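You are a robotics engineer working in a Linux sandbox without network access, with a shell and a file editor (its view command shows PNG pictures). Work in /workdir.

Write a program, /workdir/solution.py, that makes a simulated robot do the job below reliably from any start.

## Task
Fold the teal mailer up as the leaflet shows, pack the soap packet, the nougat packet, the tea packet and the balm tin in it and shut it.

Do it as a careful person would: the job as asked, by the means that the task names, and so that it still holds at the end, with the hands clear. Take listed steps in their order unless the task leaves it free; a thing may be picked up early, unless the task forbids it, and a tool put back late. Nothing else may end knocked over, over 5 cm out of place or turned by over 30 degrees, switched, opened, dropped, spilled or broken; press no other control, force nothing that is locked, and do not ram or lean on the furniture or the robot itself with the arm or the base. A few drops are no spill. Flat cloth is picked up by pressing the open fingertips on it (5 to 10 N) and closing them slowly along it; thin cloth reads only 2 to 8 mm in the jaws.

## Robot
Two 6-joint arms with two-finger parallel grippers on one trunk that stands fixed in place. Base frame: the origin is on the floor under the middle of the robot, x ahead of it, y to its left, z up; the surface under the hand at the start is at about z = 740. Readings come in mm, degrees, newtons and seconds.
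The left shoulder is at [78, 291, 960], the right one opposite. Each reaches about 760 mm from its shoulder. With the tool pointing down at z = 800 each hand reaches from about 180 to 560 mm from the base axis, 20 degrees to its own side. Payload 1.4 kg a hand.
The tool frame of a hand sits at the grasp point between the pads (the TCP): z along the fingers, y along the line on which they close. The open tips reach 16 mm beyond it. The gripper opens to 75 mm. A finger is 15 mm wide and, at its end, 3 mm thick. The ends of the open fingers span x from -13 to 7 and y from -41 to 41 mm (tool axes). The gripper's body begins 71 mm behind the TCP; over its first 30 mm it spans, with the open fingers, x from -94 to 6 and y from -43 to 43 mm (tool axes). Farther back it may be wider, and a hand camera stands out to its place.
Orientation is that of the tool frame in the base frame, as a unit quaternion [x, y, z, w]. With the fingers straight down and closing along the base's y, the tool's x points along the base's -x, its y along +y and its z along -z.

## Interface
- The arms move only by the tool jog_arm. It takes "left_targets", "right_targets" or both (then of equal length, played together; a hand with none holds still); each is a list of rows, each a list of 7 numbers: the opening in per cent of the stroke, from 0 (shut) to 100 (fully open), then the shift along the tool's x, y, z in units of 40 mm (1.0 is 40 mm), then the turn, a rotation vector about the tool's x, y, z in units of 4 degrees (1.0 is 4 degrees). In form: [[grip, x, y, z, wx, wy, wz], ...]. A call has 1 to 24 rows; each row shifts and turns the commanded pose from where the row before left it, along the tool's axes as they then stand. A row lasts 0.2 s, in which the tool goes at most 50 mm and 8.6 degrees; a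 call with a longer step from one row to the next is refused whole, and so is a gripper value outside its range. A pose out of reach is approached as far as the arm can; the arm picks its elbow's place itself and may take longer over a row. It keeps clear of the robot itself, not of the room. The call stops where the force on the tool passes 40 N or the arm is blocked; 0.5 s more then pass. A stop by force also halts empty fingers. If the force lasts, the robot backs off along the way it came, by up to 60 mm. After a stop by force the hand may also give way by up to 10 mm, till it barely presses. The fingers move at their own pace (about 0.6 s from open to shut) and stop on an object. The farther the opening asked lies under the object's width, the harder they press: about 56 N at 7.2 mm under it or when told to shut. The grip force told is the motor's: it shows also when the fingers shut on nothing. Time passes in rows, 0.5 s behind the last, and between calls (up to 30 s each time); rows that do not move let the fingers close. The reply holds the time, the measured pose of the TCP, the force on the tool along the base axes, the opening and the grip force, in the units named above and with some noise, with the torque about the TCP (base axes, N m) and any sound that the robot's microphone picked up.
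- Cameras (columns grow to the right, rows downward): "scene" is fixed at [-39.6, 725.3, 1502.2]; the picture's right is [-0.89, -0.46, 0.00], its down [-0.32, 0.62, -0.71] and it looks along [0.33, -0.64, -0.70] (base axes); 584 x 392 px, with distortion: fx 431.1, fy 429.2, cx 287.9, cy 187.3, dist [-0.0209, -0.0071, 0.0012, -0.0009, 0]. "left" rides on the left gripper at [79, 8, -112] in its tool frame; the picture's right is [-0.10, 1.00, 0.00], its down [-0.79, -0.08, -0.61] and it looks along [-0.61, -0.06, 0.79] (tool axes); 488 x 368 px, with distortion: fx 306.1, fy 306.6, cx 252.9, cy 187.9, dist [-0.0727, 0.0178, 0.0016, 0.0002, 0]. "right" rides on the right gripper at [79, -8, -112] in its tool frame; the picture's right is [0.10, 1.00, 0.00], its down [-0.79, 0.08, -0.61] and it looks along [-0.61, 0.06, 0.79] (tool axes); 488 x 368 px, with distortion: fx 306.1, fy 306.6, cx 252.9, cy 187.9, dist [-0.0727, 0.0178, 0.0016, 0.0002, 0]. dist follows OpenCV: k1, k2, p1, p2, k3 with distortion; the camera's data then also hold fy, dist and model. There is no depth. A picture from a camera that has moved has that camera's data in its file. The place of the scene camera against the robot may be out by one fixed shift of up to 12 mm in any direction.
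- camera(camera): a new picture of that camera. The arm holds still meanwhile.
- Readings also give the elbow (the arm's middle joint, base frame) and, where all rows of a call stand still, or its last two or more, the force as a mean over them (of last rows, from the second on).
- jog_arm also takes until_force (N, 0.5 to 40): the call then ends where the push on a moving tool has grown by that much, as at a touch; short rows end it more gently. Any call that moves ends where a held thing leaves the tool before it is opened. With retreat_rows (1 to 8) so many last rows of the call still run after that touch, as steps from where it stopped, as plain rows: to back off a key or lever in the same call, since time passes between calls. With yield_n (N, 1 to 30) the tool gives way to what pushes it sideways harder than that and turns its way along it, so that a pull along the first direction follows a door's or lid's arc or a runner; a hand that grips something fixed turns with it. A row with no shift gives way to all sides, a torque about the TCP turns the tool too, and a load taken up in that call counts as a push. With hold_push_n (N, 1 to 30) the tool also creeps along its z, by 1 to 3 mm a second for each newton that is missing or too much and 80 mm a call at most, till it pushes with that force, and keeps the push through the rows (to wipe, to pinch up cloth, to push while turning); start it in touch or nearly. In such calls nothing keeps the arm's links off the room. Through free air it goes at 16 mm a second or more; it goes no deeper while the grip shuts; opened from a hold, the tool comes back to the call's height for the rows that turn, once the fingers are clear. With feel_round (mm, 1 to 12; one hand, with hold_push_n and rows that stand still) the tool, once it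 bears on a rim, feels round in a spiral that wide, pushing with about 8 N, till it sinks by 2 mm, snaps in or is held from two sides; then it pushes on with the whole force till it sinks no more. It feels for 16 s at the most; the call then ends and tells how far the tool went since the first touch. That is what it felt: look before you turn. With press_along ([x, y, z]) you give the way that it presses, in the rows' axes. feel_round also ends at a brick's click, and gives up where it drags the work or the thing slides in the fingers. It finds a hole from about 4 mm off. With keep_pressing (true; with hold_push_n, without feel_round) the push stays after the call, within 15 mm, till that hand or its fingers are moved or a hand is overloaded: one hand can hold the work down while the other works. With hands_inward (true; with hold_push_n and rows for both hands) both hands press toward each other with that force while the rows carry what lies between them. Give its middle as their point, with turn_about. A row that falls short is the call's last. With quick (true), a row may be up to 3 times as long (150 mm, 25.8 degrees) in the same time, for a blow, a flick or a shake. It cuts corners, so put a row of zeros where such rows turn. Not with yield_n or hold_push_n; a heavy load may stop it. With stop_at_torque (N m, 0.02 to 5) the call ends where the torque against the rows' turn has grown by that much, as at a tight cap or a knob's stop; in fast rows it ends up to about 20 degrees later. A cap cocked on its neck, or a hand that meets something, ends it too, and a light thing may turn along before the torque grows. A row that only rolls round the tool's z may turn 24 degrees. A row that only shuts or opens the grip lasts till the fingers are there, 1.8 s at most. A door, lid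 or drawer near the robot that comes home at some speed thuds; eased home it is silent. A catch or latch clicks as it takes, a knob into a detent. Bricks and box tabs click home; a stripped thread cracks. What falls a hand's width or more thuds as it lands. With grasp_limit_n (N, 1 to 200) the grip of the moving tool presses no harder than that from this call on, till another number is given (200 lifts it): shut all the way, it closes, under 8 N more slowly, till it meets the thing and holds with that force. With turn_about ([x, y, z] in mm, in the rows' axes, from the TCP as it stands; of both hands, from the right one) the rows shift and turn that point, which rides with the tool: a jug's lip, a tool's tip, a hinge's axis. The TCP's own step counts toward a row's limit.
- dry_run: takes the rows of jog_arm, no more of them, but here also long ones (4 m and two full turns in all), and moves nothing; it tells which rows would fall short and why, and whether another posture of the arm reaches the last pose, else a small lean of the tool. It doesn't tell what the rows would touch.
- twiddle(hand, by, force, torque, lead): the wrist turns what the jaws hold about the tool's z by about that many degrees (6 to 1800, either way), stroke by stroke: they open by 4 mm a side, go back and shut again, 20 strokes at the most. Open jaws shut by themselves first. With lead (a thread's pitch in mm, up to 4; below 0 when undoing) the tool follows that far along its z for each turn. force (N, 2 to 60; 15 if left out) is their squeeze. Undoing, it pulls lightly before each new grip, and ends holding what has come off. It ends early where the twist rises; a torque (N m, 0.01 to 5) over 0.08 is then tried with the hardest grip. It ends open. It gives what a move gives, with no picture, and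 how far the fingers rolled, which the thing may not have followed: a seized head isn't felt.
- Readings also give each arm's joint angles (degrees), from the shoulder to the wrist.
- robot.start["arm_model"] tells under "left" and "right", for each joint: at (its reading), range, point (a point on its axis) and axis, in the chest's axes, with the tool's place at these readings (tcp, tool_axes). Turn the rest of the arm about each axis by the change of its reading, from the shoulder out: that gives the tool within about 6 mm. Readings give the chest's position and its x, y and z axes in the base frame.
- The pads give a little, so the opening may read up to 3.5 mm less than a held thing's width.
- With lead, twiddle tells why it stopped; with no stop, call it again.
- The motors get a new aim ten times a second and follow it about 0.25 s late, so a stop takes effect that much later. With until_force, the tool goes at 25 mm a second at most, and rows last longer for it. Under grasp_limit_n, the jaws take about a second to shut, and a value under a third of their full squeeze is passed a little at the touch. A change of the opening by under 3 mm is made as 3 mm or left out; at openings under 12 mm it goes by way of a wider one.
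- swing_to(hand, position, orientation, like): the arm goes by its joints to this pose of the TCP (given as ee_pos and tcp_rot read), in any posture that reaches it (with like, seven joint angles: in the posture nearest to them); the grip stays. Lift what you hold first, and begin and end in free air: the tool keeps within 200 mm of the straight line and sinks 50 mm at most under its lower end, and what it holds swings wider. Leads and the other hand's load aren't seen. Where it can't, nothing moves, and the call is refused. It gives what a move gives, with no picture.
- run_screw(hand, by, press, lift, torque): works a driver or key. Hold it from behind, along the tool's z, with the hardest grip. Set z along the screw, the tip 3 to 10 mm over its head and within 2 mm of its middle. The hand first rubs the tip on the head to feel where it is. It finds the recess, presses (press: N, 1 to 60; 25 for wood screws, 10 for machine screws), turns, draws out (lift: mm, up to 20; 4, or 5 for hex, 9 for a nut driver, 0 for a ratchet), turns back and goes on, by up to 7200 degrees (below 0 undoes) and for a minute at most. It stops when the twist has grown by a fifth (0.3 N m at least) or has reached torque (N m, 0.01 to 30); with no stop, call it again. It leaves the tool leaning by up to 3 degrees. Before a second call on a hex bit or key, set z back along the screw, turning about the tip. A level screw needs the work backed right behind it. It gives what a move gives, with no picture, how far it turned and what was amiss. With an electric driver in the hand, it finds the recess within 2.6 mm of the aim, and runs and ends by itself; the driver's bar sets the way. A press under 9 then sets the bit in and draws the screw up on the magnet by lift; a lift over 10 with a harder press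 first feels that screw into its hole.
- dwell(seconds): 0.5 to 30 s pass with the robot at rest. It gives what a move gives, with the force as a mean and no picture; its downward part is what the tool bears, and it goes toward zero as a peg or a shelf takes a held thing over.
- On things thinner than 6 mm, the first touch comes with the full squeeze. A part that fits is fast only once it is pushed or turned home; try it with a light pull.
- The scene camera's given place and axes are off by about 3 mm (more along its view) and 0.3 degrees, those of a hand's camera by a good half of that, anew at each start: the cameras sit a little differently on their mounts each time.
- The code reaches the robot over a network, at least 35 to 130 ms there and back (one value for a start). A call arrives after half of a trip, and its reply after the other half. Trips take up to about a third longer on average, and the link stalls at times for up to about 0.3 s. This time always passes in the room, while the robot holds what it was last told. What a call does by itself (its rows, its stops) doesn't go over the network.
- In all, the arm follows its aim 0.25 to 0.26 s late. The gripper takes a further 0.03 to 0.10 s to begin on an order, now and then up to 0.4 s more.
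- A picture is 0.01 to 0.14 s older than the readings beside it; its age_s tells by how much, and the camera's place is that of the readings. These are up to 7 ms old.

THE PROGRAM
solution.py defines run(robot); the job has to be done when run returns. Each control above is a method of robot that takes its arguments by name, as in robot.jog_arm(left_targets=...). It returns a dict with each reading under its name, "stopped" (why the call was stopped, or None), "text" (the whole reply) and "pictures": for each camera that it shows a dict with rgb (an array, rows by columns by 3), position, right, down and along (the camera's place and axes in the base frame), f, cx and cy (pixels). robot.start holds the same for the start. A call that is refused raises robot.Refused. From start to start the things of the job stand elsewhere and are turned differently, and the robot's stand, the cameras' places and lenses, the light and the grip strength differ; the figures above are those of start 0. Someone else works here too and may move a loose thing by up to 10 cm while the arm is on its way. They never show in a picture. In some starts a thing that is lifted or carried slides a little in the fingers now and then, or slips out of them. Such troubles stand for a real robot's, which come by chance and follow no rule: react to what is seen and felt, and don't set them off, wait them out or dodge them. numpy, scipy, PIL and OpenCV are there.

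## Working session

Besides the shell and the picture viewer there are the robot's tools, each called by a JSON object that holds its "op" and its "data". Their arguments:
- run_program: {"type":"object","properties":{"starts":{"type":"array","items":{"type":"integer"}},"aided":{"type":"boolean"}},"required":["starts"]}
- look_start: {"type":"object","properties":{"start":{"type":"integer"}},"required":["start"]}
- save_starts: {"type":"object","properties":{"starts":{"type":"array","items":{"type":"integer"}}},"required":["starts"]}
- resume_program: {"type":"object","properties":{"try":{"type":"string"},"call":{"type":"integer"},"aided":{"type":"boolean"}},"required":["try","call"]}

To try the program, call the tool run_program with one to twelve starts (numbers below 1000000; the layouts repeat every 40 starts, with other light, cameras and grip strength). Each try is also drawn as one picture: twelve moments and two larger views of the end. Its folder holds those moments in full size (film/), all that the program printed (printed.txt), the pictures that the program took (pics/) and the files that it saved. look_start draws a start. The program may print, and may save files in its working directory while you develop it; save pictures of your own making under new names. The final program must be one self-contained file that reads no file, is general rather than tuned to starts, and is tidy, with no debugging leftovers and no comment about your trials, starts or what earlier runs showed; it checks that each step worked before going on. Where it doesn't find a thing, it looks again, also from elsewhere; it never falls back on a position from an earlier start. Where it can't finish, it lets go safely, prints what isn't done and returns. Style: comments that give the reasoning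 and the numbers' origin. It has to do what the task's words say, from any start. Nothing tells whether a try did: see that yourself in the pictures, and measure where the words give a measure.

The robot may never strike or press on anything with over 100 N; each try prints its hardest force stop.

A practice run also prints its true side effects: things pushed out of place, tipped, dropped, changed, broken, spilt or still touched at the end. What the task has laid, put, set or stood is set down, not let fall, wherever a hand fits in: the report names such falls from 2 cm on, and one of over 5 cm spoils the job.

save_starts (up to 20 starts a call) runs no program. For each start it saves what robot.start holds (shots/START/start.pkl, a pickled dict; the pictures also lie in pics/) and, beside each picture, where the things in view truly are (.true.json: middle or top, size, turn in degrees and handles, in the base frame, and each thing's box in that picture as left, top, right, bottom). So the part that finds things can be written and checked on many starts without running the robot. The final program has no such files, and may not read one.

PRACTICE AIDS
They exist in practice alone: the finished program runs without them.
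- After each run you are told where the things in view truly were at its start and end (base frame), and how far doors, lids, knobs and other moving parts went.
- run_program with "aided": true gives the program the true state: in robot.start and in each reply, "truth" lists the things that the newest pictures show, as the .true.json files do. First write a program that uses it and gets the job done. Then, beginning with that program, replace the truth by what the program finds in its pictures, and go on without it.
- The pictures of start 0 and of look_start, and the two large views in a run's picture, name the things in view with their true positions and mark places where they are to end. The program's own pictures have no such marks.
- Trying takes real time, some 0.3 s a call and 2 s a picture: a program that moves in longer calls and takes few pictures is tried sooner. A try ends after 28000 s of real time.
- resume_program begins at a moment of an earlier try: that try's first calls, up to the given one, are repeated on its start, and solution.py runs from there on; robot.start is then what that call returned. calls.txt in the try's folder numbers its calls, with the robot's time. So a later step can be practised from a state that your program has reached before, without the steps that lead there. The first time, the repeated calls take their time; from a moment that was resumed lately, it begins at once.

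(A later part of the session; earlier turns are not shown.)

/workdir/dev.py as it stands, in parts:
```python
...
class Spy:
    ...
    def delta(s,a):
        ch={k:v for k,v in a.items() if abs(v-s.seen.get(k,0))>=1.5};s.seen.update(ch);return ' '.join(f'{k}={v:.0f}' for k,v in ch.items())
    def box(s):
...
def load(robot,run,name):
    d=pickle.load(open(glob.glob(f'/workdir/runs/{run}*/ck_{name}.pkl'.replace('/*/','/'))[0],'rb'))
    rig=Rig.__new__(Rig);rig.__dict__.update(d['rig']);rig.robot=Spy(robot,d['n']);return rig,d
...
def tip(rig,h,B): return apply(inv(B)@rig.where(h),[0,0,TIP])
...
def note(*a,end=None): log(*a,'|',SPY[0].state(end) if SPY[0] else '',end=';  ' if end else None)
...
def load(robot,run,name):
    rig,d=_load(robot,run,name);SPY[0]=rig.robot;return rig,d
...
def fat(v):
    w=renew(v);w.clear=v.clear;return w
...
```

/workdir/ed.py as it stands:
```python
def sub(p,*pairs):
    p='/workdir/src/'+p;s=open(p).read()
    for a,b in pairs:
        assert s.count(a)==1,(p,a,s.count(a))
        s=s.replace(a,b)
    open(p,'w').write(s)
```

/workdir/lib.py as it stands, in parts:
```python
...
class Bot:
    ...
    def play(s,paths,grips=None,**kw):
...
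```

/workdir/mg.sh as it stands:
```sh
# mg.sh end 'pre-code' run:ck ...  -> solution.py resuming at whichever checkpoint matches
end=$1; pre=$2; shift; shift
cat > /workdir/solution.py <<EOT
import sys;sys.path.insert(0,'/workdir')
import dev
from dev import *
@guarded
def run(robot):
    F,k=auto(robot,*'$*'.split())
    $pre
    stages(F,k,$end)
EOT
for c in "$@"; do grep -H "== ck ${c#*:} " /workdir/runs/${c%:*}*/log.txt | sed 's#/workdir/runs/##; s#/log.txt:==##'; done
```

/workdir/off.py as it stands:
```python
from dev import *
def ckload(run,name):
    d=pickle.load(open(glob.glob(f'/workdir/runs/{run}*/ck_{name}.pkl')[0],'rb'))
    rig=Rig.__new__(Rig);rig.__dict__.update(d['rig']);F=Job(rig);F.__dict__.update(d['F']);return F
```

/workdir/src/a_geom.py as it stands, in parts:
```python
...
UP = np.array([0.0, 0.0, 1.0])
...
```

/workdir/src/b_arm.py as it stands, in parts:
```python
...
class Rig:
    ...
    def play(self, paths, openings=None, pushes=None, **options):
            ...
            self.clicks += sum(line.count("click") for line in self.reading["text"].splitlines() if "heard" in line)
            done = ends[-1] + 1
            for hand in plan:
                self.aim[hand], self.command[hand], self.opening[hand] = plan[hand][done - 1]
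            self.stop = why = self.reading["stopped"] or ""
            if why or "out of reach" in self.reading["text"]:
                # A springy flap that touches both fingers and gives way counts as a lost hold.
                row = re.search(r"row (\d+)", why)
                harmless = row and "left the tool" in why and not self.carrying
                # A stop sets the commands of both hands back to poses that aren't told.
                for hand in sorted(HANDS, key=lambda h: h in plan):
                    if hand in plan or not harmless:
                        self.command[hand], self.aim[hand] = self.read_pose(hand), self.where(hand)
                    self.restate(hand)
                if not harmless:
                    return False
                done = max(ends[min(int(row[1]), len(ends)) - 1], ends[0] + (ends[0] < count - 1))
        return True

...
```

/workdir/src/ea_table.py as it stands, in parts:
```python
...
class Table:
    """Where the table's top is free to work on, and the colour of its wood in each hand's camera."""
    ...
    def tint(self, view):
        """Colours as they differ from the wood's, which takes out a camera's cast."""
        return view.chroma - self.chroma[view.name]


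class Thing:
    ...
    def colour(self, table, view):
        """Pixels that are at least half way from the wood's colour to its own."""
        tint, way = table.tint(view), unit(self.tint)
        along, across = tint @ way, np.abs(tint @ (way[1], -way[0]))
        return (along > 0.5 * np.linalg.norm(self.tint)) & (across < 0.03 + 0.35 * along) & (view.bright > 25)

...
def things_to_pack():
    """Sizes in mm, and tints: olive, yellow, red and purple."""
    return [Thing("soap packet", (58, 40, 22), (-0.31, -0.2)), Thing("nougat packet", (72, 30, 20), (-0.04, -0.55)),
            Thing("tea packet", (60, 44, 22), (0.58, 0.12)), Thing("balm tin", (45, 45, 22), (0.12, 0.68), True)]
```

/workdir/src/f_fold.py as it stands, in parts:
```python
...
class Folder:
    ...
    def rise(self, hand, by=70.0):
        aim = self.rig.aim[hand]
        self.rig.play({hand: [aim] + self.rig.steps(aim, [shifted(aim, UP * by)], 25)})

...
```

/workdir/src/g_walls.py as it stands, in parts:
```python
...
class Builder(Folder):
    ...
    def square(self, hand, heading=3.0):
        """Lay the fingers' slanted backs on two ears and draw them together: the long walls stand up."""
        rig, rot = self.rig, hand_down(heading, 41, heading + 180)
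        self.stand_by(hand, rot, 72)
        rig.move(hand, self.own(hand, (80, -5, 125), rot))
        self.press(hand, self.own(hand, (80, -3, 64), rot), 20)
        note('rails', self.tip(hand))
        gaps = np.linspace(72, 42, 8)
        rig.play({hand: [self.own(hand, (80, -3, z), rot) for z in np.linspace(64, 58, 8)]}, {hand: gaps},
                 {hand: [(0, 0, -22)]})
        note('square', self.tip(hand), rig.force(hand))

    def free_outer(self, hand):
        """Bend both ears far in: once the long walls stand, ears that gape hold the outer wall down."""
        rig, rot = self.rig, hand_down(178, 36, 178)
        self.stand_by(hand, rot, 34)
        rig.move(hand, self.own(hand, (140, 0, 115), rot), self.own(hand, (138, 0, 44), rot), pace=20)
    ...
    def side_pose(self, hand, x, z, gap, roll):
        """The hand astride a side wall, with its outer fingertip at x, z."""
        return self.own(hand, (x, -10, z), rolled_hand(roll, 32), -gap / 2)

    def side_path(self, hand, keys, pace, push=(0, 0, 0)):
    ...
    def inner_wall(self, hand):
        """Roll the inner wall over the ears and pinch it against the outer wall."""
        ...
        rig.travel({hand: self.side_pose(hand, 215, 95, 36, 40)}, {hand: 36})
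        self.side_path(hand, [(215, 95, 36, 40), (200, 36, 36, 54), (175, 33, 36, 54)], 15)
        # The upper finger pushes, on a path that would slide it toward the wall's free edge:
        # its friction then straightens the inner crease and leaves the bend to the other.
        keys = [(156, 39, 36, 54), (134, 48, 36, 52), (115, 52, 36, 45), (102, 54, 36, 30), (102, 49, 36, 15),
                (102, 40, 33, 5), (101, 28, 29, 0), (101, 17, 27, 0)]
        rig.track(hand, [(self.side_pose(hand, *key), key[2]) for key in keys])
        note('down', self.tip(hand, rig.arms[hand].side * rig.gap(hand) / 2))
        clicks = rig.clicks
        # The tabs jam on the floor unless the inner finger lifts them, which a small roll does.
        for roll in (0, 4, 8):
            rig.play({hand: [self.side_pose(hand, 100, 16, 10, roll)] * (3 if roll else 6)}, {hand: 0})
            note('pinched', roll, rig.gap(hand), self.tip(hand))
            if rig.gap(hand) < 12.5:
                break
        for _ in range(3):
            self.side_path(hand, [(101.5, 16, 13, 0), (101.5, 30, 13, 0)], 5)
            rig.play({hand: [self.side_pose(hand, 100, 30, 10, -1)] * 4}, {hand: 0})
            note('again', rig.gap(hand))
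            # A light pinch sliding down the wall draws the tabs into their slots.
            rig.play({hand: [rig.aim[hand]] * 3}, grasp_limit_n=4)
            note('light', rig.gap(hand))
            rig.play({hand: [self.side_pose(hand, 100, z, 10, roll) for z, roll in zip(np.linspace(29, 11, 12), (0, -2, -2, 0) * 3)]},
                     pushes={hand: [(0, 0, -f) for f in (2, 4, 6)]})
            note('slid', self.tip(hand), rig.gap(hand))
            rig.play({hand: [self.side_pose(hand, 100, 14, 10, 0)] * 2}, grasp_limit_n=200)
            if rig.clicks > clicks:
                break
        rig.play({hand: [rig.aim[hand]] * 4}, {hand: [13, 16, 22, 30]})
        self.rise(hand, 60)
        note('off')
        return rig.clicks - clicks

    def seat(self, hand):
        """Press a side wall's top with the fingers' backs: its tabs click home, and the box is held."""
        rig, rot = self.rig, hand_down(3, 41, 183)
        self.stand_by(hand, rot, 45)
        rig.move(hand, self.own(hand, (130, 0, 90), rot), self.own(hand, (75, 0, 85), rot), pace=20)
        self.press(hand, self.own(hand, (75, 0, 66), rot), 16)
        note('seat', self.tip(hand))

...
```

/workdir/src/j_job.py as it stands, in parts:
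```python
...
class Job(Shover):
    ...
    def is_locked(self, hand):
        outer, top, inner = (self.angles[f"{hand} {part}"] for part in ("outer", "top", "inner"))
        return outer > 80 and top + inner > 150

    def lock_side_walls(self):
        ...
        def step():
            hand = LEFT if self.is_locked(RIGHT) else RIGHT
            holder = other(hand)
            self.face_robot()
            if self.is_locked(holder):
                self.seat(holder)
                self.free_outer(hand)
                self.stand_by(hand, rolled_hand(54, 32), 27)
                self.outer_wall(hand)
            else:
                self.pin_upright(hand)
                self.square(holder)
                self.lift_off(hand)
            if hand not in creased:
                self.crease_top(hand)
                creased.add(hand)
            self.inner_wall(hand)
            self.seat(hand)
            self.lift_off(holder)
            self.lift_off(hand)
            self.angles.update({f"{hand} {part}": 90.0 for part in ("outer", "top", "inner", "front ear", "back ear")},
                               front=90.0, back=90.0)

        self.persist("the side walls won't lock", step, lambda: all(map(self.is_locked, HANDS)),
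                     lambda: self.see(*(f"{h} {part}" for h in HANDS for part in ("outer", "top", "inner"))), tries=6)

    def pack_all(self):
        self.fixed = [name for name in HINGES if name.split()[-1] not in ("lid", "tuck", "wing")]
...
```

View /workdir/v/m.png

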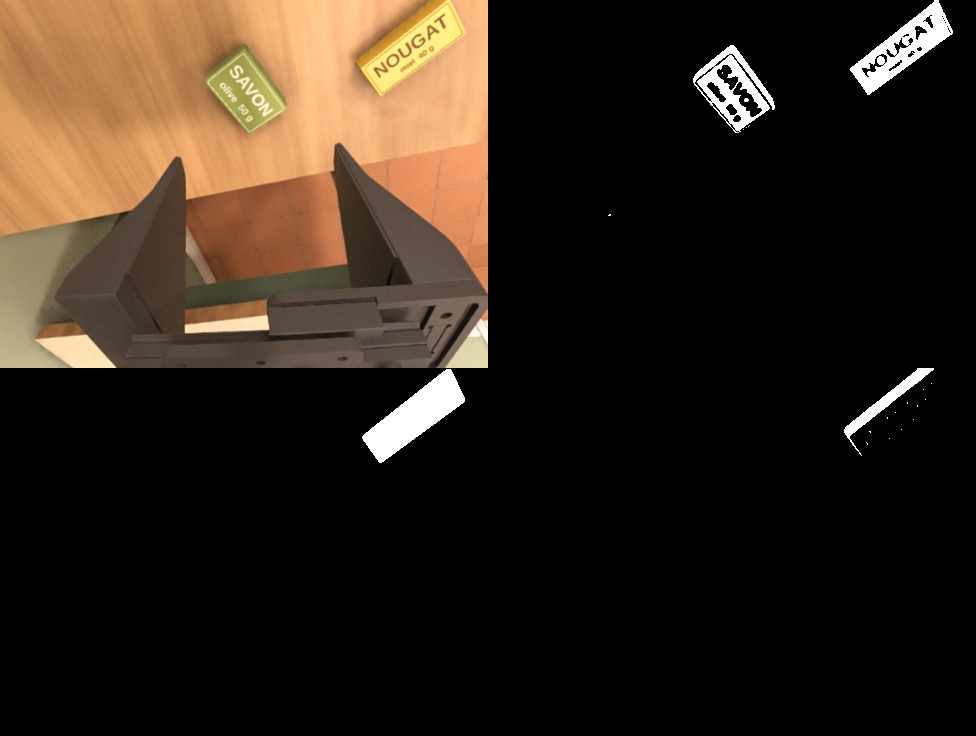

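```bash
cd /workdir && cat > t20.py <<'E'
from dev import *
import PIL.Image as I
th=things_to_pack();OUT=[]
for f in sorted(glob.glob('runs/097_*/views.pkl')+glob.glob('runs/105_*/views.pkl')):
    d=pickle.load(open(f,'rb'));T=Table.__new__(Table);T.chroma=d['hue'];rows=[]
    for n,v in d['V']:
        if n not in('soap packet','nougat packet'): continue
        v=fat(v);a=th[0].colour(T,v)&(v.clear>0);b=th[1].colour(T,v)&(v.clear>0)
        wood=(np.linalg.norm(T.tint(v),axis=-1)<0.12)&(v.bright>40)&(v.clear>0);wb=np.median(v.bright[wood])
        cnt,lab,st,_=cv2.connectedComponentsWithStats(cv2.dilate((a|b).astype(np.uint8),np.ones((7,7))))
        for i in range(1,cnt):
            m=lab==i;na,nb=(a&m).sum(),(b&m).sum()
            if na+nb<800 or st[i,4]>15000: continue
            p=np.percentile(v.bright[a&m],(5,50,95)).round() if na>50 else None
            if p is not None: rows.append((nb>0.12*na,na,nb,*p,wb))
    R=np.array(rows);s=R[R[:,0]==0];g=R[R[:,0]==1]
    print(f.split('/')[1],'soap med max',s[:,4].max(),'p95 max',s[:,5].max(),'rel %.2f'%(s[:,4]/s[:,6]).max(),'| nougat', (('olive share %.2f'%(g[:,1]/(g[:,1]+g[:,2])).max(),'med',g[:,4].min(),g[:,4].max(),'rel %.2f'%(g[:,4]/g[:,6]).min()) if len(g) else ''),'wood',R[:,6].min().round(),R[:,6].max().round())
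E
python t20.py
```

```text
097_start0 soap med max 199.0 p95 max 212.0 rel 0.95 | nougat ('olive share 0.61', 'med', np.float64(149.0), np.float64(149.0), 'rel 0.79') wood 186.0 210.0
097_start10 soap med max 156.0 p95 max 188.0 rel 0.90 | nougat ('olive share 0.46', 'med', np.float64(255.0), np.float64(255.0), 'rel 1.10') wood 158.0 233.0
097_start11 soap med max 146.0 p95 max 162.0 rel 0.88 | nougat  wood 155.0 171.0
097_start12 soap med max 143.0 p95 max 154.0 rel 0.86 | nougat  wood 148.0 169.0
097_start13 soap med max 177.0 p95 max 190.0 rel 0.89 | nougat ('olive share 0.01', 'med', np.float64(230.0), np.float64(230.0), 'rel 1.22') wood 187.0 204.0
097_start14 soap med max 213.0 p95 max 223.0 rel 0.86 | nougat ('olive share 0.14', 'med', np.float64(242.0), np.float64(254.0), 'rel 1.04') wood 229.0 253.0
097_start2 soap med max 152.0 p95 max 167.0 rel 0.91 | nougat  wood 142.0 177.0
097_start3 soap med max 141.0 p95 max 160.0 rel 0.78 | nougat  wood 180.0 212.0
097_start4 soap med max 204.0 p95 max 210.0 rel 1.00 | nougat ('olive share 0.03', 'med', np.float64(252.0), np.float64(252.0), 'rel 1.23') wood 187.0 219.0
097_start6 soap med max 199.0 p95 max 214.0 rel 0.93 | nougat  wood 189.0 217.0
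097_start8 soap med max 171.0 p95 max 183.0 rel 0.94 | nougat  wood 154.0 191.0
097_start9 soap med max 196.0 p95 max 209.0 rel 0.92 | nougat  wood 197.0 213.0
105_start1 soap med max 191.0 p95 max 216.0 rel 0.84 | nougat ('olive share 0.75', 'med', np.float64(244.0), np.float64(254.0), 'rel 1.04') wood 197.0 243.0
105_start10 soap med max 198.0 p95 max 214.0 rel 1.11 | nougat ('olive share 0.51', 'med', np.float64(251.0), np.float64(255.0), 'rel 1.11') wood 123.0 242.0
105_start15 soap med max 166.0 p95 max 179.0 rel 0.97 | nougat  wood 162.0 192.0
105_start16 soap med max 173.0 p95 max 189.0 rel 0.90 | nougat  wood 178.0 206.0
105_start17 soap med max 216.0 p95 max 227.0 rel 0.92 | nougat ('olive share 0.05', 'med', np.float64(243.0), np.float64(243.0), 'rel 1.01') wood 214.0 240.0
105_start18 soap med max 164.0 p95 max 185.0 rel 0.87 | nougat  wood 165.0 195.0
105_start19 soap med max 212.0 p95 max 233.0 rel 0.98 | nougat ('olive share 0.80', 'med', np.float64(251.0), np.float64(254.0), 'rel 1.05') wood 202.0 246.0
105_start3 soap med max 183.0 p95 max 194.0 rel 0.88 | nougat  wood 178.0 212.0
105_start5 soap med max 167.0 p95 max 180.0 rel 0.89 | nougat  wood 163.0 202.0
105_start7 soap med max 189.0 p95 max 201.0 rel 0.93 | nougat ('olive share 0.82', 'med', np.float64(181.0), np.float64(181.0), 'rel 0.92') wood 180.0 207.0
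```

```bash
cd /workdir && grep -h -B1 -A3 "^slide" runs/*/log.txt | cut -c1-120 | head -40; cat q2.py; for s in 105_start17 105_start5 105_start15; do echo $s; sed -n '/== ck 9/,/== ck 10/p' runs/$s/log.txt | grep -v "^off | #[0-9]* $" | cut -c1-150 | head -32; done
```

```text
  see soap packet [187. 454.] err [-17.    1.4] -1 [  88 4432] | #65 
slide soap packet 50 -30 0 | #66 
TROUBLE the left arm can't reach where it has to go | #69 
  see soap packet [187. 454.] err [-17.4   1.4] 0 [  86 4311] | #79 
slide soap packet 50 -30 0 | #80 
TROUBLE the left arm can't reach where it has to go | #82 
  see soap packet [187. 454.] err [-17.   1.] -1 [  85 4324] | #92 
slide soap packet 50 -30 0 | #93 
TROUBLE the left arm can't reach where it has to go | #96 
  see soap packet [187. 455.] err [-17.4   2. ] 0 [  86 4285] | #106 
slide soap packet 50 -30 0 | #107 
TROUBLE the left arm can't reach where it has to go | #110 
  see soap packet [187. 454.] err [-17.   1.] -2 [  85 4347] | #120 
slide soap packet 50 -30 0 | #121 
TROUBLE the left arm can't reach where it has to go | #125 
  see soap packet [188. 453.] err [-16.4   0. ] -2 [  84 4361] | #135 
slide soap packet 50 -30 0 | #136 
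TROUBLE the left arm can't reach where it has to go | #139 
  see soap packet [187. 455.] err [-17.4   1.6] 1 [  87 4247] | #149 
slide soap packet 50 -30 0 | #150 
TROUBLE the left arm can't reach where it has to go | #153 
  see soap packet [186. 454.] err [-18.    1.4] 1 [  87 4308] | #163 
slide soap packet 50 -30 0 | #164 
TROUBLE the left arm can't reach where it has to go | #167 
  see soap packet [187. 454.] err [-17.   1.] -2 [  86 4318] | #177 
: getattr(F,n)();ck(F,str(i+1))
--
  see soap packet [671. 158.] err [-1. -5.] -4 [ 70 466] | #168 
slide soap packet 166.92527994430975 30 70 | #169 
  slid [-11.9   2.9 -15.1] [2.3 0.4 0. ] | #173 
  see soap packet [680. 155.] err [ 6.  -7.4] -5 [  85 3607] | #177 
aside soap packet 270 0 42 0 to [495. 470.] | #178 
--
  see soap packet [191. 128.] err [-2.4 -2. ] 0 [  93 4514] | #95 
slide soap packet 0 -15 35 | #96 
  slid [ 7.  -4.2 -5.4] [-0.8  0.   0.7] | #101 
  see soap packet [213. 133.] err [-2.4  0.6] 0 [  93 4842] | #105 
aside soap packet 0 -30 -20 0 to [480. 470.] | #106 
--
  see tea packet [ 236. -546.] err [1.4 0.6] 2 [  82 5165] | #894 
from off import *
import json,time
Rig.allows=lambda s,h,p:True
import dev
F=ckload('097_start4','2')
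for h in HANDS: F.rig.arms[h].offsets[:]=0
F.table.to_leaflet[:]=500
out=[]
dev.log=lambda *a,**k:out.append(' '.join(map(str,a[:6])))
for i in range(20):
    T={}
    for f in glob.glob(f'shots/{i}/pics/*.true.json'):
        d=json.load(open(f))
        for t in (d if isinstance(d,list) else d.get('things',[])): T[t['name']]=t
    for t in F.things: t.place=flat_pose(*T[t.name]['centre'][:2],T[t.name]['yaw']) if t.name in T else None
    for t in F.things:
        if t.place is None: continue
        h=F.hand_for(t);out.clear();t0=time.time()
        c=next(F.clearing_grasps(t,h,F.depot(t,h)),None)
        if c is None: next(F.slide_paths(t,h),None)
        o=out[-1] if out else 'NONE'
        w=o.split()
        if not (w[0]=='aside' and w[4]=='0' and w[6]=='0'): print(i,t.place[:2,3],o,round(time.time()-t0,1))
105_start17
== ck 9 at call 545 t=846
pin [13.6 -5.9  0.9] [ 0.3  1.5 15. ] | #548 
rails [-91.1  -0.4  51.6] | #551 F=80 lfe=76 lo=12 lt=6 li=34
square [-94.4  -0.8  43.7] [-0.8  2.1 21.3] | #552 F=92 B=86 lfe=70 rfe=88 lbe=70 rbe=78 lo=1 lt=1 li=22 ro=31
clamped 2.6 [150.4  -8.7  36.7] | #558 ro=33 rt=10 ri=10
turned 2.6 [140.3  -8.5  41. ] | #559 rbe=80 ro=39 rt=80 ri=12
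off | #562 ro=32 rt=40 ri=16
    [175.  33.  36.  54.] [176.  -8.  36.] 35.5 | #564 rbe=78
down [102.2 -14.4  12.8] | #580 rfe=90 rbe=89 lo=4 ro=89 rt=72 ri=90
pinched 0 8.1 [ 97.3 -11.5  16.6] | #581 rt=69 ri=112 y=9
    [101.5  30.   13.    0. ] [101. -10.  27.] 10.0 | #582 tilt=2
again 8.5 | #583 
light 9.2 | #584 
slid [ 98.  -12.   12.5] 9.2 | #585 tilt=0
    [101.5  30.   13.    0. ] [101. -11.  25.] 12.6 | #587 rt=66 ri=109
again 8.5 | #588 ri=112 tilt=2
light 9.2 | #589 
slid [ 98.  -12.1  15. ] 9.2 | #590 y=7 tilt=0
    [101.5  30.   13.    0. ] [101. -11.  27.] 13.3 | #592 ri=110 tilt=2
again 8.5 | #593 ri=113
light 9.2 | #594 
slid [ 97.3 -11.4  12.2] 9.6 | #595 tilt=0
off | #598 ro=82 rt=45 ri=76 tilt=3
seat [78.5  1.6 59.9] | #601 rbe=87 lo=2 ro=49 rt=41 ri=80 x=450 tilt=0
SEE [448.  -4.] -90.5 err -2 -10 -0.5 lfe~78 rfe~90 rbe~90 lt~2 li~17 ro~47 rt~96 ri~43 0.92 | #616 T=13 rfe=81 rbe=80 ri=67
pin [12.1 -5.   0.8] [ 0.4  2.6 15.8] | #619 F=83 B=83 lbe=68 lo=11
rails [-86.5  -7.5  48.9] | #622 lfe=69
square [-87.2 -14.1  45.8] [ 0.8  0.5 21.9] | #623 F=92 lfe=67 rfe=88 lo=0
    [175.  33.  36.  54.] [175.  -7.  36.] 35.9 | #627 
down [98.3 -9.1 17.7] | #639 rfe=90 rbe=92 lo=3 ro=90 rt=53 ri=105
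pinched 0 8.1 [95.6 -7.3 18.4] | #640 rbe=90 rt=57 ri=122
    [101.5  30.   13.    0. ] [99. -7. 26.] 11.5 | #641 rt=55 tilt=2
105_start5
== ck 9 at call 544 t=862
pin [13.4 -9.5  0.3] [-0.6 -0.2 16.6] | #547 
rails [-89.1  -6.1  49.7] | #550 lfe=72 lo=13 lt=3 li=29
square [-93.5  -4.5  41.1] [-1.   2.  22.8] | #551 F=89 B=87 lfe=68 lbe=65 rbe=79 lo=11 lt=1 li=22 ro=29
clamped 2.5 [148.2 -10.1  36.9] | #557 rfe=82 rbe=81 ro=35 rt=14 ri=1
turned 2.7 [141.1  -9.5  40.5] | #558 rfe=84 rbe=83 ro=41 rt=89
off | #561 lbe=64 ro=35 rt=45 ri=10
    [175.  33.  36.  54.] [175. -10.  35.] 36.5 | #563 lfe=66 ri=12
down [100.9  -8.2  19.8] | #574 lfe=64 rfe=90 lbe=61 rbe=90 lo=8 ro=90 rt=99 ri=59
pinched 0 8.6 [97.7 -7.2 21.4] | #575 rt=75 ri=106 y=-2
    [101.5  30.   13.    0. ] [105. -11.  27.] 12.6 | #576 rt=79 ri=100
   #577 heard: click, click
again 8.6 | #577 
light 9.4 | #578 lfe=62
slid [ 99.6 -10.4  15.2] 9.7 | #579 
off | #582 lfe=60 lbe=59
seat [80.  -1.2 56.4] | #585 lfe=57 lbe=56 lo=4 rt=89 ri=90 y=-4
SEE [448.   6.] -90.1 err -9 10 1.3 T~24 lfe~79 lo~0 lt~10 li~17 ro~91 rt~90 ri~100 0.93 | #600 lfe=60 rt=91 ri=89
seat [80.  -1.7 56.5] | #603 F=90 B=90 rt=94 ri=86
ears in [-48.7  -0.1  33.1] | #607 lfe=134 lbe=144 lo=15
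spread [-43.5   1.1  35.6] | #608 B=87 lfe=153 lbe=162
off | #609 lid=-2 lfe=89
    [234.  14.   0.  54.] [-234.  -11.   12.] 0.0 | #612 
    [206.   5.   0.  54.] [-205.   -9.    3.] 0.0 | #613 
    [ 82.9 102.4   0.   54. ] [-85. -10. 100.] 0.0 | #615 lo=85 lt=5 li=30
    [190.  70.   0.  54.] [-187.  -11.   69.] 0.0 | #616 lo=40 lt=1 li=22
clamped 2.5 [-149.1  -11.7   35. ] | #621 lbe=93 lo=33 lt=8 li=11
turned 2.5 [-141.5  -10.5   37.8] | #622 lt=83 li=14 x=459
off | #625 lo=30 lt=42 li=16
    [175.  33.  36.  54.] [-175.   -7.   32.] 35.5 | #627 
down [-100.7   -9.5   16.6] | #640 lbe=90 lo=89 lt=98 li=61
pinched 0 8.4 [-92.4  -8.9  18. ] | #641 lt=74 li=107
105_start15
== ck 9 at call 584 t=930
pin [10.4 -8.   0.6] [ 1.  -0.3 16.3] | #587 
rails [-91.1  -3.3  54.2] | #590 lo=10 lt=5 li=35
square [-93.6  -3.5  46.2] [-1.2  0.6 22.5] | #591 F=91 B=88 lfe=76 rfe=86 lbe=72 rbe=78 lo=6 lt=-0 li=19
clamped 2.6 [150.  -10.3  35.2] | #598 rbe=81 ro=32 rt=6 ri=13
turned 2.8 [140.2 -11.1  38. ] | #599 rt=79 ri=18
off | #602 rt=40 ri=16
    [175.  33.  36.  54.] [174. -10.  35.] 35.6 | #604 ro=31 ri=19
down [ 99.4 -11.6  14.5] | #617 rfe=90 rbe=89 ro=89 rt=98 ri=62
pinched 0 8.4 [93.7 -9.6 16.7] | #618 rt=71 ri=109
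    [101.5  30.   13.    0. ] [101. -12.  27.] 13.4 | #619 rt=70
again 8.4 | #620 ri=111
light 9.2 | #621 
   #622 heard: click, click
slid [ 94.7 -12.2  14.8] 9.4 | #622 rt=80 ri=101
seat [77.8 -4.3 55.8] | #628 rt=86 ri=94
SEE [458.  -8.] -89.4 err 2 2 -0.2 lt~11 li~22 ro~91 rt~102 ri~88 0.92 | #643 T=13 ri=93
seat [78.7 -3.9 55.4] | #646 rt=88
ears in [-50.6   5.3  35.2] | #650 lfe=80 lbe=151 lo=16
spread [-47.2   2.2  35.3] | #651 lbe=161 ri=91 x=459 y=-11
    [234.  14.   0.  54.] [-233.  -11.   14.] 0.0 | #655 rt=90
    [206.   5.   0.  54.] [-206.   -9.    6.] 0.0 | #656 
    [ 82.9 102.4   0.   54. ] [-86.  -9. 102.] 0.0 | #658 lfe=89 lt=5 li=30
    [190.  70.   0.  54.] [-189.   -9.   70.] 0.0 | #659 lo=40 lt=1 li=23
clamped 3.2 [-150.2  -10.4   34.6] | #664 lfe=81 lo=32 lt=5 li=16
turned 2.8 [-141.    -9.4   41.3] | #665 lfe=83 lbe=93 lo=39 lt=80 li=12
off | #668 lfe=81 lt=41 li=17
    [175.  33.  36.  54.] [-175.   -8.   35.] 35.6 | #670 lo=31 li=19
down [-99.9 -10.7  16.5] | #683 lfe=89 lbe=89 lo=89 lt=98 li=60
pinched 0 8.4 [-92.7  -9.2  18.3] | #684 lt=71 li=110 rt=93 ri=87 y=-14
    [101.5  30.   13.    0. ] [-100.  -10.   25.] 13.4 | #685 
again 8.4 | #686 
```

```bash
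cd /workdir && cat > LK.py <<'E'
"""per inner_wall attempt: top/inner angle at each event"""
import sys,glob,re
for n in sys.argv[1:]:
  for d in sorted(glob.glob(f'/workdir/runs/{n}*/log.txt'),key=lambda d:int(d.split('start')[-1].split('/')[0])):
    st={};row=[];s='r';cnt=0
    for l in open(d):
        if '|' in l: st.update((k,int(v)) for k,v in re.findall(r'(\w+)=(-?\d+)',l.split('|')[-1]))
        w=l.split()[0] if l.split() else ''
        s='l' if st.get('ro',0)>80 and st.get('lt',0)>25 else 'r'
        a=lambda:'%d/%d'%(st.get(s+'t',0),st.get(s+'i',0))
        if '[175.  33.' in l: row=[d.split('/')[-2][4:].replace('start','s'),s,'F%d B%d o%d'%(st['F'],st['B'],st[s+'o']),a()]
        elif not row: continue
        elif w=='down': row+=['dn',a(),'o%d'%st[s+'o']]
        elif w=='pinched': row+=['p',a()]
        elif w=='again': row+=['a%d'%st[s+'t']]
        elif w=='slid': row+=['s%d'%st[s+'t']]
        elif w.startswith('@'): row+=[w,a()]
        elif 'click' in l: row+=['C'*l.count('click')]
        elif w=='seat': row+=['seat',a()]
        elif w in('SEE','TROUBLE'):
            cnt+=1
            if cnt<4: print(*row)
            row=[]
E
python LK.py 097 105 104
```

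```text
s0 r F89 B84 o32 41/15 dn 92/68 o89 p 73/108 a77 CC s80 seat 83/96
s0 l F89 B88 o30 35/19 dn 98/60 o89 p 72/108 a76 CC s80 seat 92/89
s2 r F88 B83 o32 40/20 dn 89/69 o90 p 72/108 a74 CC s80 seat 84/95
s2 l F88 B87 o31 42/17 dn 98/62 o89 p 72/108 a78 CC s80 seat 86/94
s4 r F81 B82 o33 38/19 dn 80/82 o89 p 68/112 a70 s70 a68 s72 a68 s72 seat 38/82
s4 r F92 B79 o49 42/66 dn 48/109 o89 p 55/124 a55 s60 a62 s62 a64 s64 seat 37/79
s4 r F92 B79 o50 38/72 dn 46/110 o89 p 55/124 a56 s60 a62 s62 a64 s64 seat 36/80
s6 r F89 B83 o30 36/22 dn 88/76 o89 p 74/107 a75 CC s80 seat 84/95
s6 l F89 B88 o30 41/17 dn 98/61 o89 p 72/108 a77 CC s80 seat 89/91
s8 r F83 B82 o31 40/23 dn 91/71 o89 p 70/110 a70 s78 a78 CC s80 seat 82/97
s8 l F88 B89 o32 39/18 dn 98/60 o89 p 74/107 a77 CC s80 seat 91/90
s9 r F86 B82 o34 41/16 dn 86/75 o89 p 70/110 a70 s76 a76 s77 a77 s77 CC seat 82/98
s9 l F88 B88 o33 42/17 dn 98/62 o89 p 74/106 a78 CC s81 seat 90/89
s11 r F88 B84 o31 41/18 dn 91/70 o89 p 74/107 a76 CC s80 seat 88/92
s11 l F88 B88 o31 41/19 dn 98/62 o89 p 72/108 a78 CC s80 seat 89/91
s12 r F90 B84 o36 37/15 dn 89/73 o90 p 74/106 a76 CC s80 seat 82/97
s12 l F90 B88 o33 38/19 dn 98/61 o89 p 73/107 a77 CC s80 seat 92/88
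s13 r F86 B83 o32 42/19 dn 86/74 o89 p 70/110 a70 s77 a77 s79 a79 s79 CC seat 83/97
s13 l F88 B87 o36 41/15 dn 98/60 o90 p 73/107 a78 CC s80 seat 91/89
s14 r F85 B88 o32 42/16 dn 97/64 o89 p 72/109 a77 CC s80 seat 92/88
s14 l F88 B88 o29 34/23 dn 98/62 o89 p 72/108 a71 CC s80 seat 84/96
s3 r F88 B90 o30 40/19 dn 98/60 o89 p 71/109 a73 CC s80 seat 89/91
s3 l F88 B88 o32 42/17 dn 98/60 o89 p 73/107 a78 CC s80 seat 86/94
s5 r F89 B87 o35 45/12 dn 99/59 o90 p 75/106 CC a79 s79 seat 89/90
s5 l F90 B87 o30 42/16 dn 98/61 o89 p 74/107 a78 CC s80 seat 86/93
s7 r F89 B88 o35 41/14 dn 98/61 o89 p 76/104 a78 CC s80 seat 88/91
s7 l F89 B88 o32 42/17 dn 99/59 o90 p 72/109 a77 CC s80 seat 84/95
s10 r F92 B87 o33 40/20 dn 72/89 o89 p 69/111 a71 s71 a71 s71 a72 s72 CC seat 82/98
s10 l F91 B87 o34 40/20 dn 98/61 o89 p 71/109 a78 CC s80 seat 91/89
s15 r F91 B88 o31 40/19 dn 98/62 o89 p 71/109 a70 CC s80 seat 86/94
s15 l F91 B88 o31 41/19 dn 98/60 o89 p 71/110 a71 CC s80 seat 88/93
s16 r F86 B87 o35 42/17 dn 98/60 o89 p 71/109 a69 CC s80 seat 82/97
s16 l F88 B87 o29 40/17 dn 98/61 o89 p 72/108 a77 CC s80 seat 87/92
s17 r F92 B86 o32 40/16 dn 72/90 o89 p 69/112 a69 s69 a66 s66 a66 s66 seat 41/80
s17 r F92 B83 o49 41/67 dn 53/105 o90 p 57/122 a57 s61 a61 s61 a61 s61 seat 64/51
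s17 r F92 B83 o50 41/68 dn 51/109 o89 p 56/123 a58 s61 a60 s60 a60 s60 seat 60/61
s18 r F91 B86 o33 45/13 dn 99/59 o90 p 70/110 a75 s77 a77 CC s80 seat 82/97
s18 l F89 B89 o31 37/19 dn 98/60 o89 p 73/107 a77 CC s81 seat 85/95
s19 r F90 B86 o33 40/18 dn 98/60 o90 p 72/108 a77 CC s80 seat 85/95
s19 l F90 B88 o36 40/16 dn 98/61 o89 p 70/110 a70 CC s80 seat 88/92
s4 r F90 B86 o32 41/18 dn 98/60 o89 p 70/110 a70 CC s80 seat 85/94
s4 l F90 B88 o34 42/16 dn 98/62 o89 p 73/107 a78 CC s80 seat 91/90
```

```bash
cd /workdir && cat ed.py && python - <<'E'
from ed import sub
sub('g_walls.py',
('''        note('square', self.tip(hand), rig.force(hand))
''','''        note('square', self.tip(hand), rig.force(hand))

    def lean_on_ears(self, hand, gap, force):
        self.rig.play({hand: [self.rig.aim[hand]] * 4}, {hand: gap}, {hand: [-force * UP]})
        note('@lean', gap, force, self.tip(hand), self.rig.force(hand))
'''),
('''        clicks = rig.clicks
        # The tabs jam''','''        # The tabs jam'''),
('''        for _ in range(3):
            self.side_path(hand, [(101.5, 16, 13, 0), (101.5, 30, 13, 0)], 5)
            rig.play({hand: [self.side_pose(hand, 100, 30, 10, -1)] * 4}, {hand: 0})
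            note('again', rig.gap(hand))
            # A light pinch sliding down the wall draws the tabs into their slots.
            rig.play({hand: [rig.aim[hand]] * 3}, grasp_limit_n=4)
            note('light', rig.gap(hand))
            rig.play({hand: [self.side_pose(hand, 100, z, 10, roll) for z, roll in zip(np.linspace(29, 11, 12), (0, -2, -2, 0) * 3)]},
                     pushes={hand: [(0, 0, -f) for f in (2, 4, 6)]})
            note('slid', self.tip(hand), rig.gap(hand))
            rig.play({hand: [self.side_pose(hand, 100, 14, 10, 0)] * 2}, grasp_limit_n=200)
            if rig.clicks > clicks:
                break
        rig.play({hand: [rig.aim[hand]] * 4}, {hand: [13, 16, 22, 30]})
        self.rise(hand, 60)
        note('off')
        return rig.clicks - clicks
''','''
    def draw_tabs(self, hand):
        """A light pinch sliding down the wall draws the tabs into their slots. True if they click."""
        rig, clicks = self.rig, self.rig.clicks
        self.side_path(hand, [(101.5, 16, 13, 0), (101.5, 30, 13, 0)], 5)
        rig.play({hand: [self.side_pose(hand, 100, 30, 10, -1)] * 4}, {hand: 0})
        note('again', rig.gap(hand))
        rig.play({hand: [rig.aim[hand]] * 3}, grasp_limit_n=4)
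        rows = [self.side_pose(hand, 100, z, 10, roll) for z, roll in zip(np.linspace(29, 11, 12), (0, -2, -2, 0) * 3)]
        rig.play({hand: rows}, pushes={hand: [(0, 0, -f) for f in (2, 4, 6)]})
        note('slid', self.tip(hand), rig.gap(hand))
        rig.play({hand: [self.side_pose(hand, 100, 14, 10, 0)] * 2}, grasp_limit_n=200)
        return rig.clicks > clicks

    def leave_wall(self, hand):
        self.rig.play({hand: [self.rig.aim[hand]] * 4}, {hand: [13, 16, 22, 30]})
        self.rise(hand, 60)
        note('off')
'''))
sub('j_job.py',
('''            self.inner_wall(hand)
            self.seat(hand)
''','''            self.inner_wall(hand)
            # The wall's top lies down only with the long walls at 84 to 91 degrees, since an ear's tip or
            # shoulder is in its way otherwise. So the hold on the ears is varied until the tabs click.
            for gap, force in ((47, 15), (52, 10), (44, 18), (36, 26), (42, 16)):
                if self.draw_tabs(hand):
                    break
                if not self.is_locked(holder):
                    self.lean_on_ears(holder, gap, force)
            self.leave_wall(hand)
            self.seat(hand)
'''))
E
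sed -i 's/>=1.5};s.seen/>=(0.6 if k in "FB" else 1.5)};s.seen/' dev.py
sh mg.sh 10 "pass" 105_start17:9
```

```text
def sub(p,*pairs):
    p='/workdir/src/'+p;s=open(p).read()
    for a,b in pairs:
        assert s.count(a)==1,(p,a,s.count(a))
        s=s.replace(a,b)
    open(p,'w').write(s)
105_start17 ck 9 at call 545 t=846
```

{"op": "resume_program", "data": {"try": "105_start17", "call": 545, "aided": true}}

```text
start 17: the program ran to its end; ended at 1083 s after 135 calls; force stops 0; side effects: none; picture: runs/107_start17/film.png
truly, at the start (base frame, mm): teal mailer middle [342.0, -65.0, 741.0], turned 116.0 degrees; soap packet middle [339.0, 262.0, 751.0], turned -24.0 degrees; teal mailer inside top [338.0, -67.0, 743.0], turned 116.0 degrees; nougat packet middle [424.0, 199.0, 750.0], turned -179.0 degrees; tea packet middle [214.0, -395.0, 751.0], turned 169.0 degrees; balm tin middle [321.0, -385.0, 751.0], turned -153.0 degrees; teal mailer right outer wall middle [285.0, 49.0, 741.0], turned to -0.0 degrees (shut 90.0, open 0.0); teal mailer right wall top middle [271.0, 78.0, 741.0], turned to 0.0 degrees (shut 90.0, open 0.0); teal mailer right back ear middle [213.0, 5.0, 741.0], turned to 0.0 degrees (shut 90.0, open 0.0); teal mailer right inner wall middle [257.0, 107.0, 741.0], turned to 0.0 degrees (shut 90.0, open 0.0); teal mailer left inner wall middle [426.0, -237.0, 741.0], turned to 0.0 degrees (shut 90.0, open 0.0); teal mailer right front ear middle [364.0, 79.0, 741.0], turned to -0.0 degrees (shut 90.0, open 0.0); teal mailer left wall top middle [412.0, -209.0, 741.0], turned to 0.0 degrees (shut 90.0, open 0.0); teal mailer left back ear middle [319.0, -210.0, 741.0], turned to 0.0 degrees (shut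 90.0, open 0.0); teal mailer left outer wall middle [398.0, -180.0, 741.0], turned to -0.0 degrees (shut 90.0, open 0.0); teal mailer back wall middle [265.0, -103.0, 741.0], turned to -0.0 degrees (shut 90.0, open 0.0)
truly, at the end (base frame, mm): teal mailer middle [455.0, 10.0, 742.0], turned -89.0 degrees; soap packet middle [368.0, 471.0, 751.0], turned -60.0 degrees; teal mailer inside top [459.0, 10.0, 743.0], turned -89.0 degrees; tea packet middle [266.0, -419.0, 751.0], turned 169.0 degrees; balm tin middle [391.0, -457.0, 751.0], turned -152.0 degrees; teal mailer right lid wing middle [515.0, -97.0, 855.0], turned to 0.0 degrees (shut 90.0, open 0.0); teal mailer right wall top middle [457.0, -85.0, 799.0], turned to 94.9 degrees (shut 90.0, open 0.0); teal mailer left lid wing middle [512.0, 119.0, 855.0], turned to -0.1 degrees (shut 90.0, open 0.0); teal mailer left wall top middle [454.0, 106.0, 800.0], turned to 89.1 degrees (shut 90.0, open 0.0); teal mailer tuck flap middle [509.0, 11.0, 934.0], turned to 15.5 degrees (shut 90.0, open 0.0); teal mailer right outer wall middle [457.0, -88.0, 771.0], turned to 89.6 degrees (shut 90.0, open 0.0); teal mailer right inner wall middle [457.0, -81.0, 770.0], turned to 85.4 degrees (shut 90.0, open 0.0); teal mailer left outer wall middle [454.0, 109.0, 771.0], turned to 89.5 degrees (shut 90.0, open 0.0); teal mailer left inner wall middle [454.0, 102.0, 771.0], turned to 90.2 degrees (shut 90.0, open 0.0); teal mailer front wall middle [399.0, 10.0, 770.0], turned to 89.4 degrees (shut 90.0, open 0.0); teal mailer lid middle [514.0, 11.0, 854.0], turned to -0.8 degrees (shut 90.0, open 0.0)
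truly, parts that move: teal mailer right outer wall turns from 90 (shut) to 0 (open) degrees: -0 at the start, -0 to 90.4 on the way, 89.6 at the end; teal mailer right wall top turns from 90 (shut) to 0 (open) degrees: 0 at the start, 0 to 99.1 on the way, 94.9 at the end; teal mailer right back ear turns from 90 (shut) to 0 (open) degrees: 0 at the start, -0.8 to 130.2 on the way, 89.5 at the end; teal mailer right inner wall turns from 90 (shut) to 0 (open) degrees: 0 at the start, 0 to 107.2 on the way, 85.4 at the end; teal mailer left inner wall turns from 90 (shut) to 0 (open) degrees: 0 at the start, 0 to 106.1 on the way, 90.2 at the end; teal mailer right front ear turns from 90 (shut) to 0 (open) degrees: -0 at the start, -10.9 to 136.9 on the way, 89.5 at the end; teal mailer left wall top turns from 90 (shut) to 0 (open) degrees: 0 at the start, -0.2 to 98.2 on the way, 89.1 at the end; teal mailer left back ear turns from 90 (shut) to 0 (open) degrees: 0 at the start, -14.4 to 161.9 on the way, 89.5 at the end
```

```bash
cd /workdir; python LK.py 107; grep -E "^(rails|square|@|down|pinched|slid|seat|SEE|TROUBLE|==|dev)|heard" runs/107*/log.txt | cut -c1-130 | head -24
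```

```text
s17 r F91 B88 o36 43/12 dn 87/75 o89 p 73/107 a77 CC s80 seat 89/91
s17 l F87 B88 o33 40/17 dn 98/62 o89 p 74/106 a77 CC s81 seat 88/91
rails [-91.7  -0.5  51.4] | #551 F=80 lfe=74 lo=13 lt=5 li=33
square [-96.4  -0.5  43.6] [-0.6  2.4 21.5] | #555 F=91 B=88 lfe=67 rfe=85 lbe=68 rbe=78 lo=4 lt=0 li=20 y=7
down [103.  -12.5  15.7] | #584 rfe=89 rbe=89 lo=14 ro=89 rt=87 ri=75 x=455 tilt=2
pinched 0 8.5 [ 94.7 -12.6  12.5] | #585 rt=73 ri=107 y=12
   #589 heard: click, click
slid [ 95.9 -13.1  10. ] 9.6 | #589 rt=80 ri=100 x=456
seat [79.6 -1.1 57.1] | #595 rt=89 ri=91
TROUBLE see the left arm can't reach where it has to go | #602 T=13
SEE [452.  -1.] -90.2 err -3 -11 -1.3 lfe~78 lt~5 li~14 ro~91 rt~89 ri~90 0.90 | #615 
seat [80.2 -1.6 56.4] | #618 F=87 rt=94 ri=86
down [-98.9  -9.3  16.7] | #654 lfe=89 lbe=90 lo=89 lt=98 li=62
pinched 0 8.5 [-94.8  -8.5  19.4] | #655 lt=74 li=106
   #659 heard: click, click
slid [-95.8 -11.3  12.5] 9.2 | #659 lt=81 li=100
seat [-81.4  -2.5  54.4] | #665 lt=88 li=91
SEE [453.  -1.] -90.2 err -2 -11 -1.1 lo~91 lt~103 ro~91 rt~90 ri~90 0.91 | #680 T=16
== ck 10 at call 680 t=1082
```

```bash
cd /workdir && grep -E "stopped|short" runs/107*/log.txt | cut -c1-200; sed -n '596,604p' runs/107*/calls.txt | cut -c1-200; grep -h "TROUBLE" runs/105*/log.txt runs/097*/log.txt | cut -d'|' -f1 | sort | uniq -c
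```

```text
   #552 stopped: stopped in row 3 (left hand): the held thing left the tool; the commanded pose is now the measured one
   #578 stopped: stopped in row 2 (right hand): the held thing left the tool; the commanded pose is now the measured one
   #579 stopped: stopped (right hand): the held thing left the tool; the commanded pose is now the measured one
   #600 left hand out of reach, approached as far as the arm can: row 18 (row 18: joint 4 at its end (1 is at the shoulder); short by 4.0 mm and 3.0 degrees)
596 935.2 s jog_arm
597 937.3 s jog_arm
598 938.7 s jog_arm
599 940.7 s jog_arm
600 945.0 s jog_arm
601 945.8 s swing_to
602 946.5 s swing_to
603 949.1 s jog_arm
604 951.7 s jog_arm
      1 TROUBLE a thing slipped from the jaws 
     10 TROUBLE an arm was stopped on its way 
      1 TROUBLE see the right arm can't reach where it has to go 
      1 TROUBLE the jaws missed the balm tin 
      2 TROUBLE the jaws missed the soap packet 
      2 TROUBLE the jaws missed the tea packet 
      3 TROUBLE the left arm can't reach where it has to go 
      1 TROUBLE the nougat packet has gone 
      2 TROUBLE the right arm can't reach where it has to go 
      1 TROUBLE the soap packet has gone 
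      4 TROUBLE the soap packet is out of reach 
      4 TROUBLE the soap packet isn't to be seen 
      2 TROUBLE the tea packet has gone 
```

```bash
cd /workdir && python - <<'E'
from ed import sub
sub('g_walls.py',("{hand: [(0, 0, -22)]})","{hand: [(0, 0, -SQ)]})"))
sub('b_arm.py',('''                harmless = row and "left the tool" in why and not self.carrying''','''                harmless = "left the tool" in why and not self.carrying'''),
('''                done = max(ends[min(int(row[1]), len(ends)) - 1], ends[0] + (ends[0] < count - 1))''','''                if row:
                    done = max(ends[min(int(row[1]), len(ends)) - 1], ends[0] + (ends[0] < count - 1))'''))
E
echo "SQ=22" >> dev.py
sh mg.sh 10 "dev.SQ=29" 105_start17:9
```

```text
105_start17 ck 9 at call 545 t=846
```

{"op": "resume_program", "data": {"try": "105_start17", "call": 545, "aided": true}}

```text
start 17: the program ran to its end; ended at 1648 s after 462 calls; force stops 1, the hardest at 84 N; side effects: none; picture: runs/108_start17/film.png
truly, at the start (base frame, mm): teal mailer middle [342.0, -65.0, 741.0], turned 116.0 degrees; soap packet middle [339.0, 262.0, 751.0], turned -24.0 degrees; teal mailer inside top [338.0, -67.0, 743.0], turned 116.0 degrees; nougat packet middle [424.0, 199.0, 750.0], turned -179.0 degrees; tea packet middle [214.0, -395.0, 751.0], turned 169.0 degrees; balm tin middle [321.0, -385.0, 751.0], turned -153.0 degrees; teal mailer right outer wall middle [285.0, 49.0, 741.0], turned to -0.0 degrees (shut 90.0, open 0.0); teal mailer right wall top middle [271.0, 78.0, 741.0], turned to 0.0 degrees (shut 90.0, open 0.0); teal mailer right back ear middle [213.0, 5.0, 741.0], turned to 0.0 degrees (shut 90.0, open 0.0); teal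 mailer right inner wall middle [257.0, 107.0, 741.0], turned to 0.0 degrees (shut 90.0, open 0.0); teal mailer left inner wall middle [426.0, -237.0, 741.0], turned to 0.0 degrees (shut 90.0, open 0.0); teal mailer right front ear middle [364.0, 79.0, 741.0], turned to -0.0 degrees (shut 90.0, open 0.0); teal mailer left wall top middle [412.0, -209.0, 741.0], turned to 0.0 degrees (shut 90.0, open 0.0); teal mailer left back ear middle [319.0, -210.0, 741.0], turned to 0.0 degrees (shut 90.0, open 0.0); teal mailer left outer wall middle [398.0, -180.0, 741.0], turned to -0.0 degrees (shut 90.0, open 0.0); teal mailer back wall middle [265.0, -103.0, 741.0], turned to -0.0 degrees (shut 90.0, open 0.0)
truly, at the end (base frame, mm): teal mailer middle [441.0, 13.0, 742.0], turned -88.0 degrees; teal mailer inside top [445.0, 13.0, 743.0], turned -88.0 degrees; nougat packet middle [474.0, 477.0, 750.0], turned -157.0 degrees; tea packet middle [266.0, -419.0, 751.0], turned 169.0 degrees; teal mailer left lid wing middle [497.0, 123.0, 855.0], turned to -0.3 degrees (shut 90.0, open 0.0); teal mailer left inner wall middle [437.0, 120.0, 800.0], turned to 76.4 degrees (shut 90.0, open 0.0); teal mailer right lid wing middle [505.0, -93.0, 855.0], turned to -1.1 degrees (shut 90.0, open 0.0); teal mailer left wall top middle [436.0, 148.0, 790.0], turned to 38.7 degrees (shut 90.0, open 0.0); teal mailer right wall top middle [444.0, -82.0, 799.0], turned to 94.9 degrees (shut 90.0, open 0.0); teal mailer left front ear middle [405.0, 109.0, 770.0], turned to 85.9 degrees (shut 90.0, open 0.0); teal mailer tuck flap middle [499.0, 15.0, 934.0], turned to 13.7 degrees (shut 90.0, open 0.0); teal mailer right outer wall middle [444.0, -85.0, 771.0], turned to 89.6 degrees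 (shut 90.0, open 0.0); teal mailer left outer wall middle [437.0, 130.0, 764.0], turned to 51.1 degrees (shut 90.0, open 0.0); teal mailer right inner wall middle [444.0, -79.0, 770.0], turned to 85.1 degrees (shut 90.0, open 0.0); teal mailer right back ear middle [476.0, -81.0, 770.0], turned to 89.5 degrees (shut 90.0, open 0.0); teal mailer left back ear middle [470.0, 109.0, 770.0], turned to 89.9 degrees (shut 90.0, open 0.0)
truly, parts that move: teal mailer right outer wall turns from 90 (shut) to 0 (open) degrees: -0 at the start, -0 to 90.4 on the way, 89.6 at the end; teal mailer right wall top turns from 90 (shut) to 0 (open) degrees: 0 at the start, 0 to 98.1 on the way, 94.9 at the end; teal mailer right back ear turns from 90 (shut) to 0 (open) degrees: 0 at the start, 0 to 90 on the way, 89.5 at the end; teal mailer right inner wall turns from 90 (shut) to 0 (open) degrees: 0 at the start, 0 to 110.6 on the way, 85.1 at the end; teal mailer left inner wall turns from 90 (shut) to 0 (open) degrees: 0 at the start, -5.6 to 139.1 on the way, 76.4 at the end; teal mailer right front ear turns from 90 (shut) to 0 (open) degrees: -0 at the start, -0 to 90 on the way, 89.5 at the end; teal mailer left wall top turns from 90 (shut) to 0 (open) degrees: 0 at the start, -4.3 to 62.7 on the way, 38.7 at the end; teal mailer left back ear turns from 90 (shut) to 0 (open) degrees: 0 at the start, 0 to 162.1 on the way, 89.9 at the end
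```

```bash
cd /workdir; python LK.py 108; grep -E "^(rails|square|@|TROUBLE|==|dev)" runs/108*/log.txt | cut -c1-130 | head -24
```

```text
s17 r F89 B92 o31 46/10 dn 98/62 o89 p 70/111 a70 s73 @lean 73/107 a73 s77 @lean 77/104 a77 CC s80 seat 85/95
s17 r F90 B89 o89 94/86 dn 94/86 o89 p 94/86 a94 s94 a94 s94 a94 s94 a94 s94 a94 s94 seat 94/86
s17 r F90 B88 o89 94/86
rails [-90.8  -0.6  51.3] | #551 F=80 lfe=75 lo=11 lt=7 li=37
square [-99.7  -3.3  35.4] [-2.3  3.4 28.6] | #555 F=89 B=92 lfe=63 rfe=82 lbe=61 rbe=87 lo=2 lt=-1 li=18 ro=29
@lean 47 15 [-104.7    4.9   40.2] [-2.1  3.2 14.4] | #592 lfe=49 lbe=37
@lean 52 10 [-103.3    6.3   42.3] [0.2 4.4 9.4] | #598 lfe=46 lbe=32
TROUBLE a flap is stuck | #740 F=88 lfe=86 lo=54 li=13 x=464 y=-30 yaw=-87
dev.Trouble: the side walls won't lock
```

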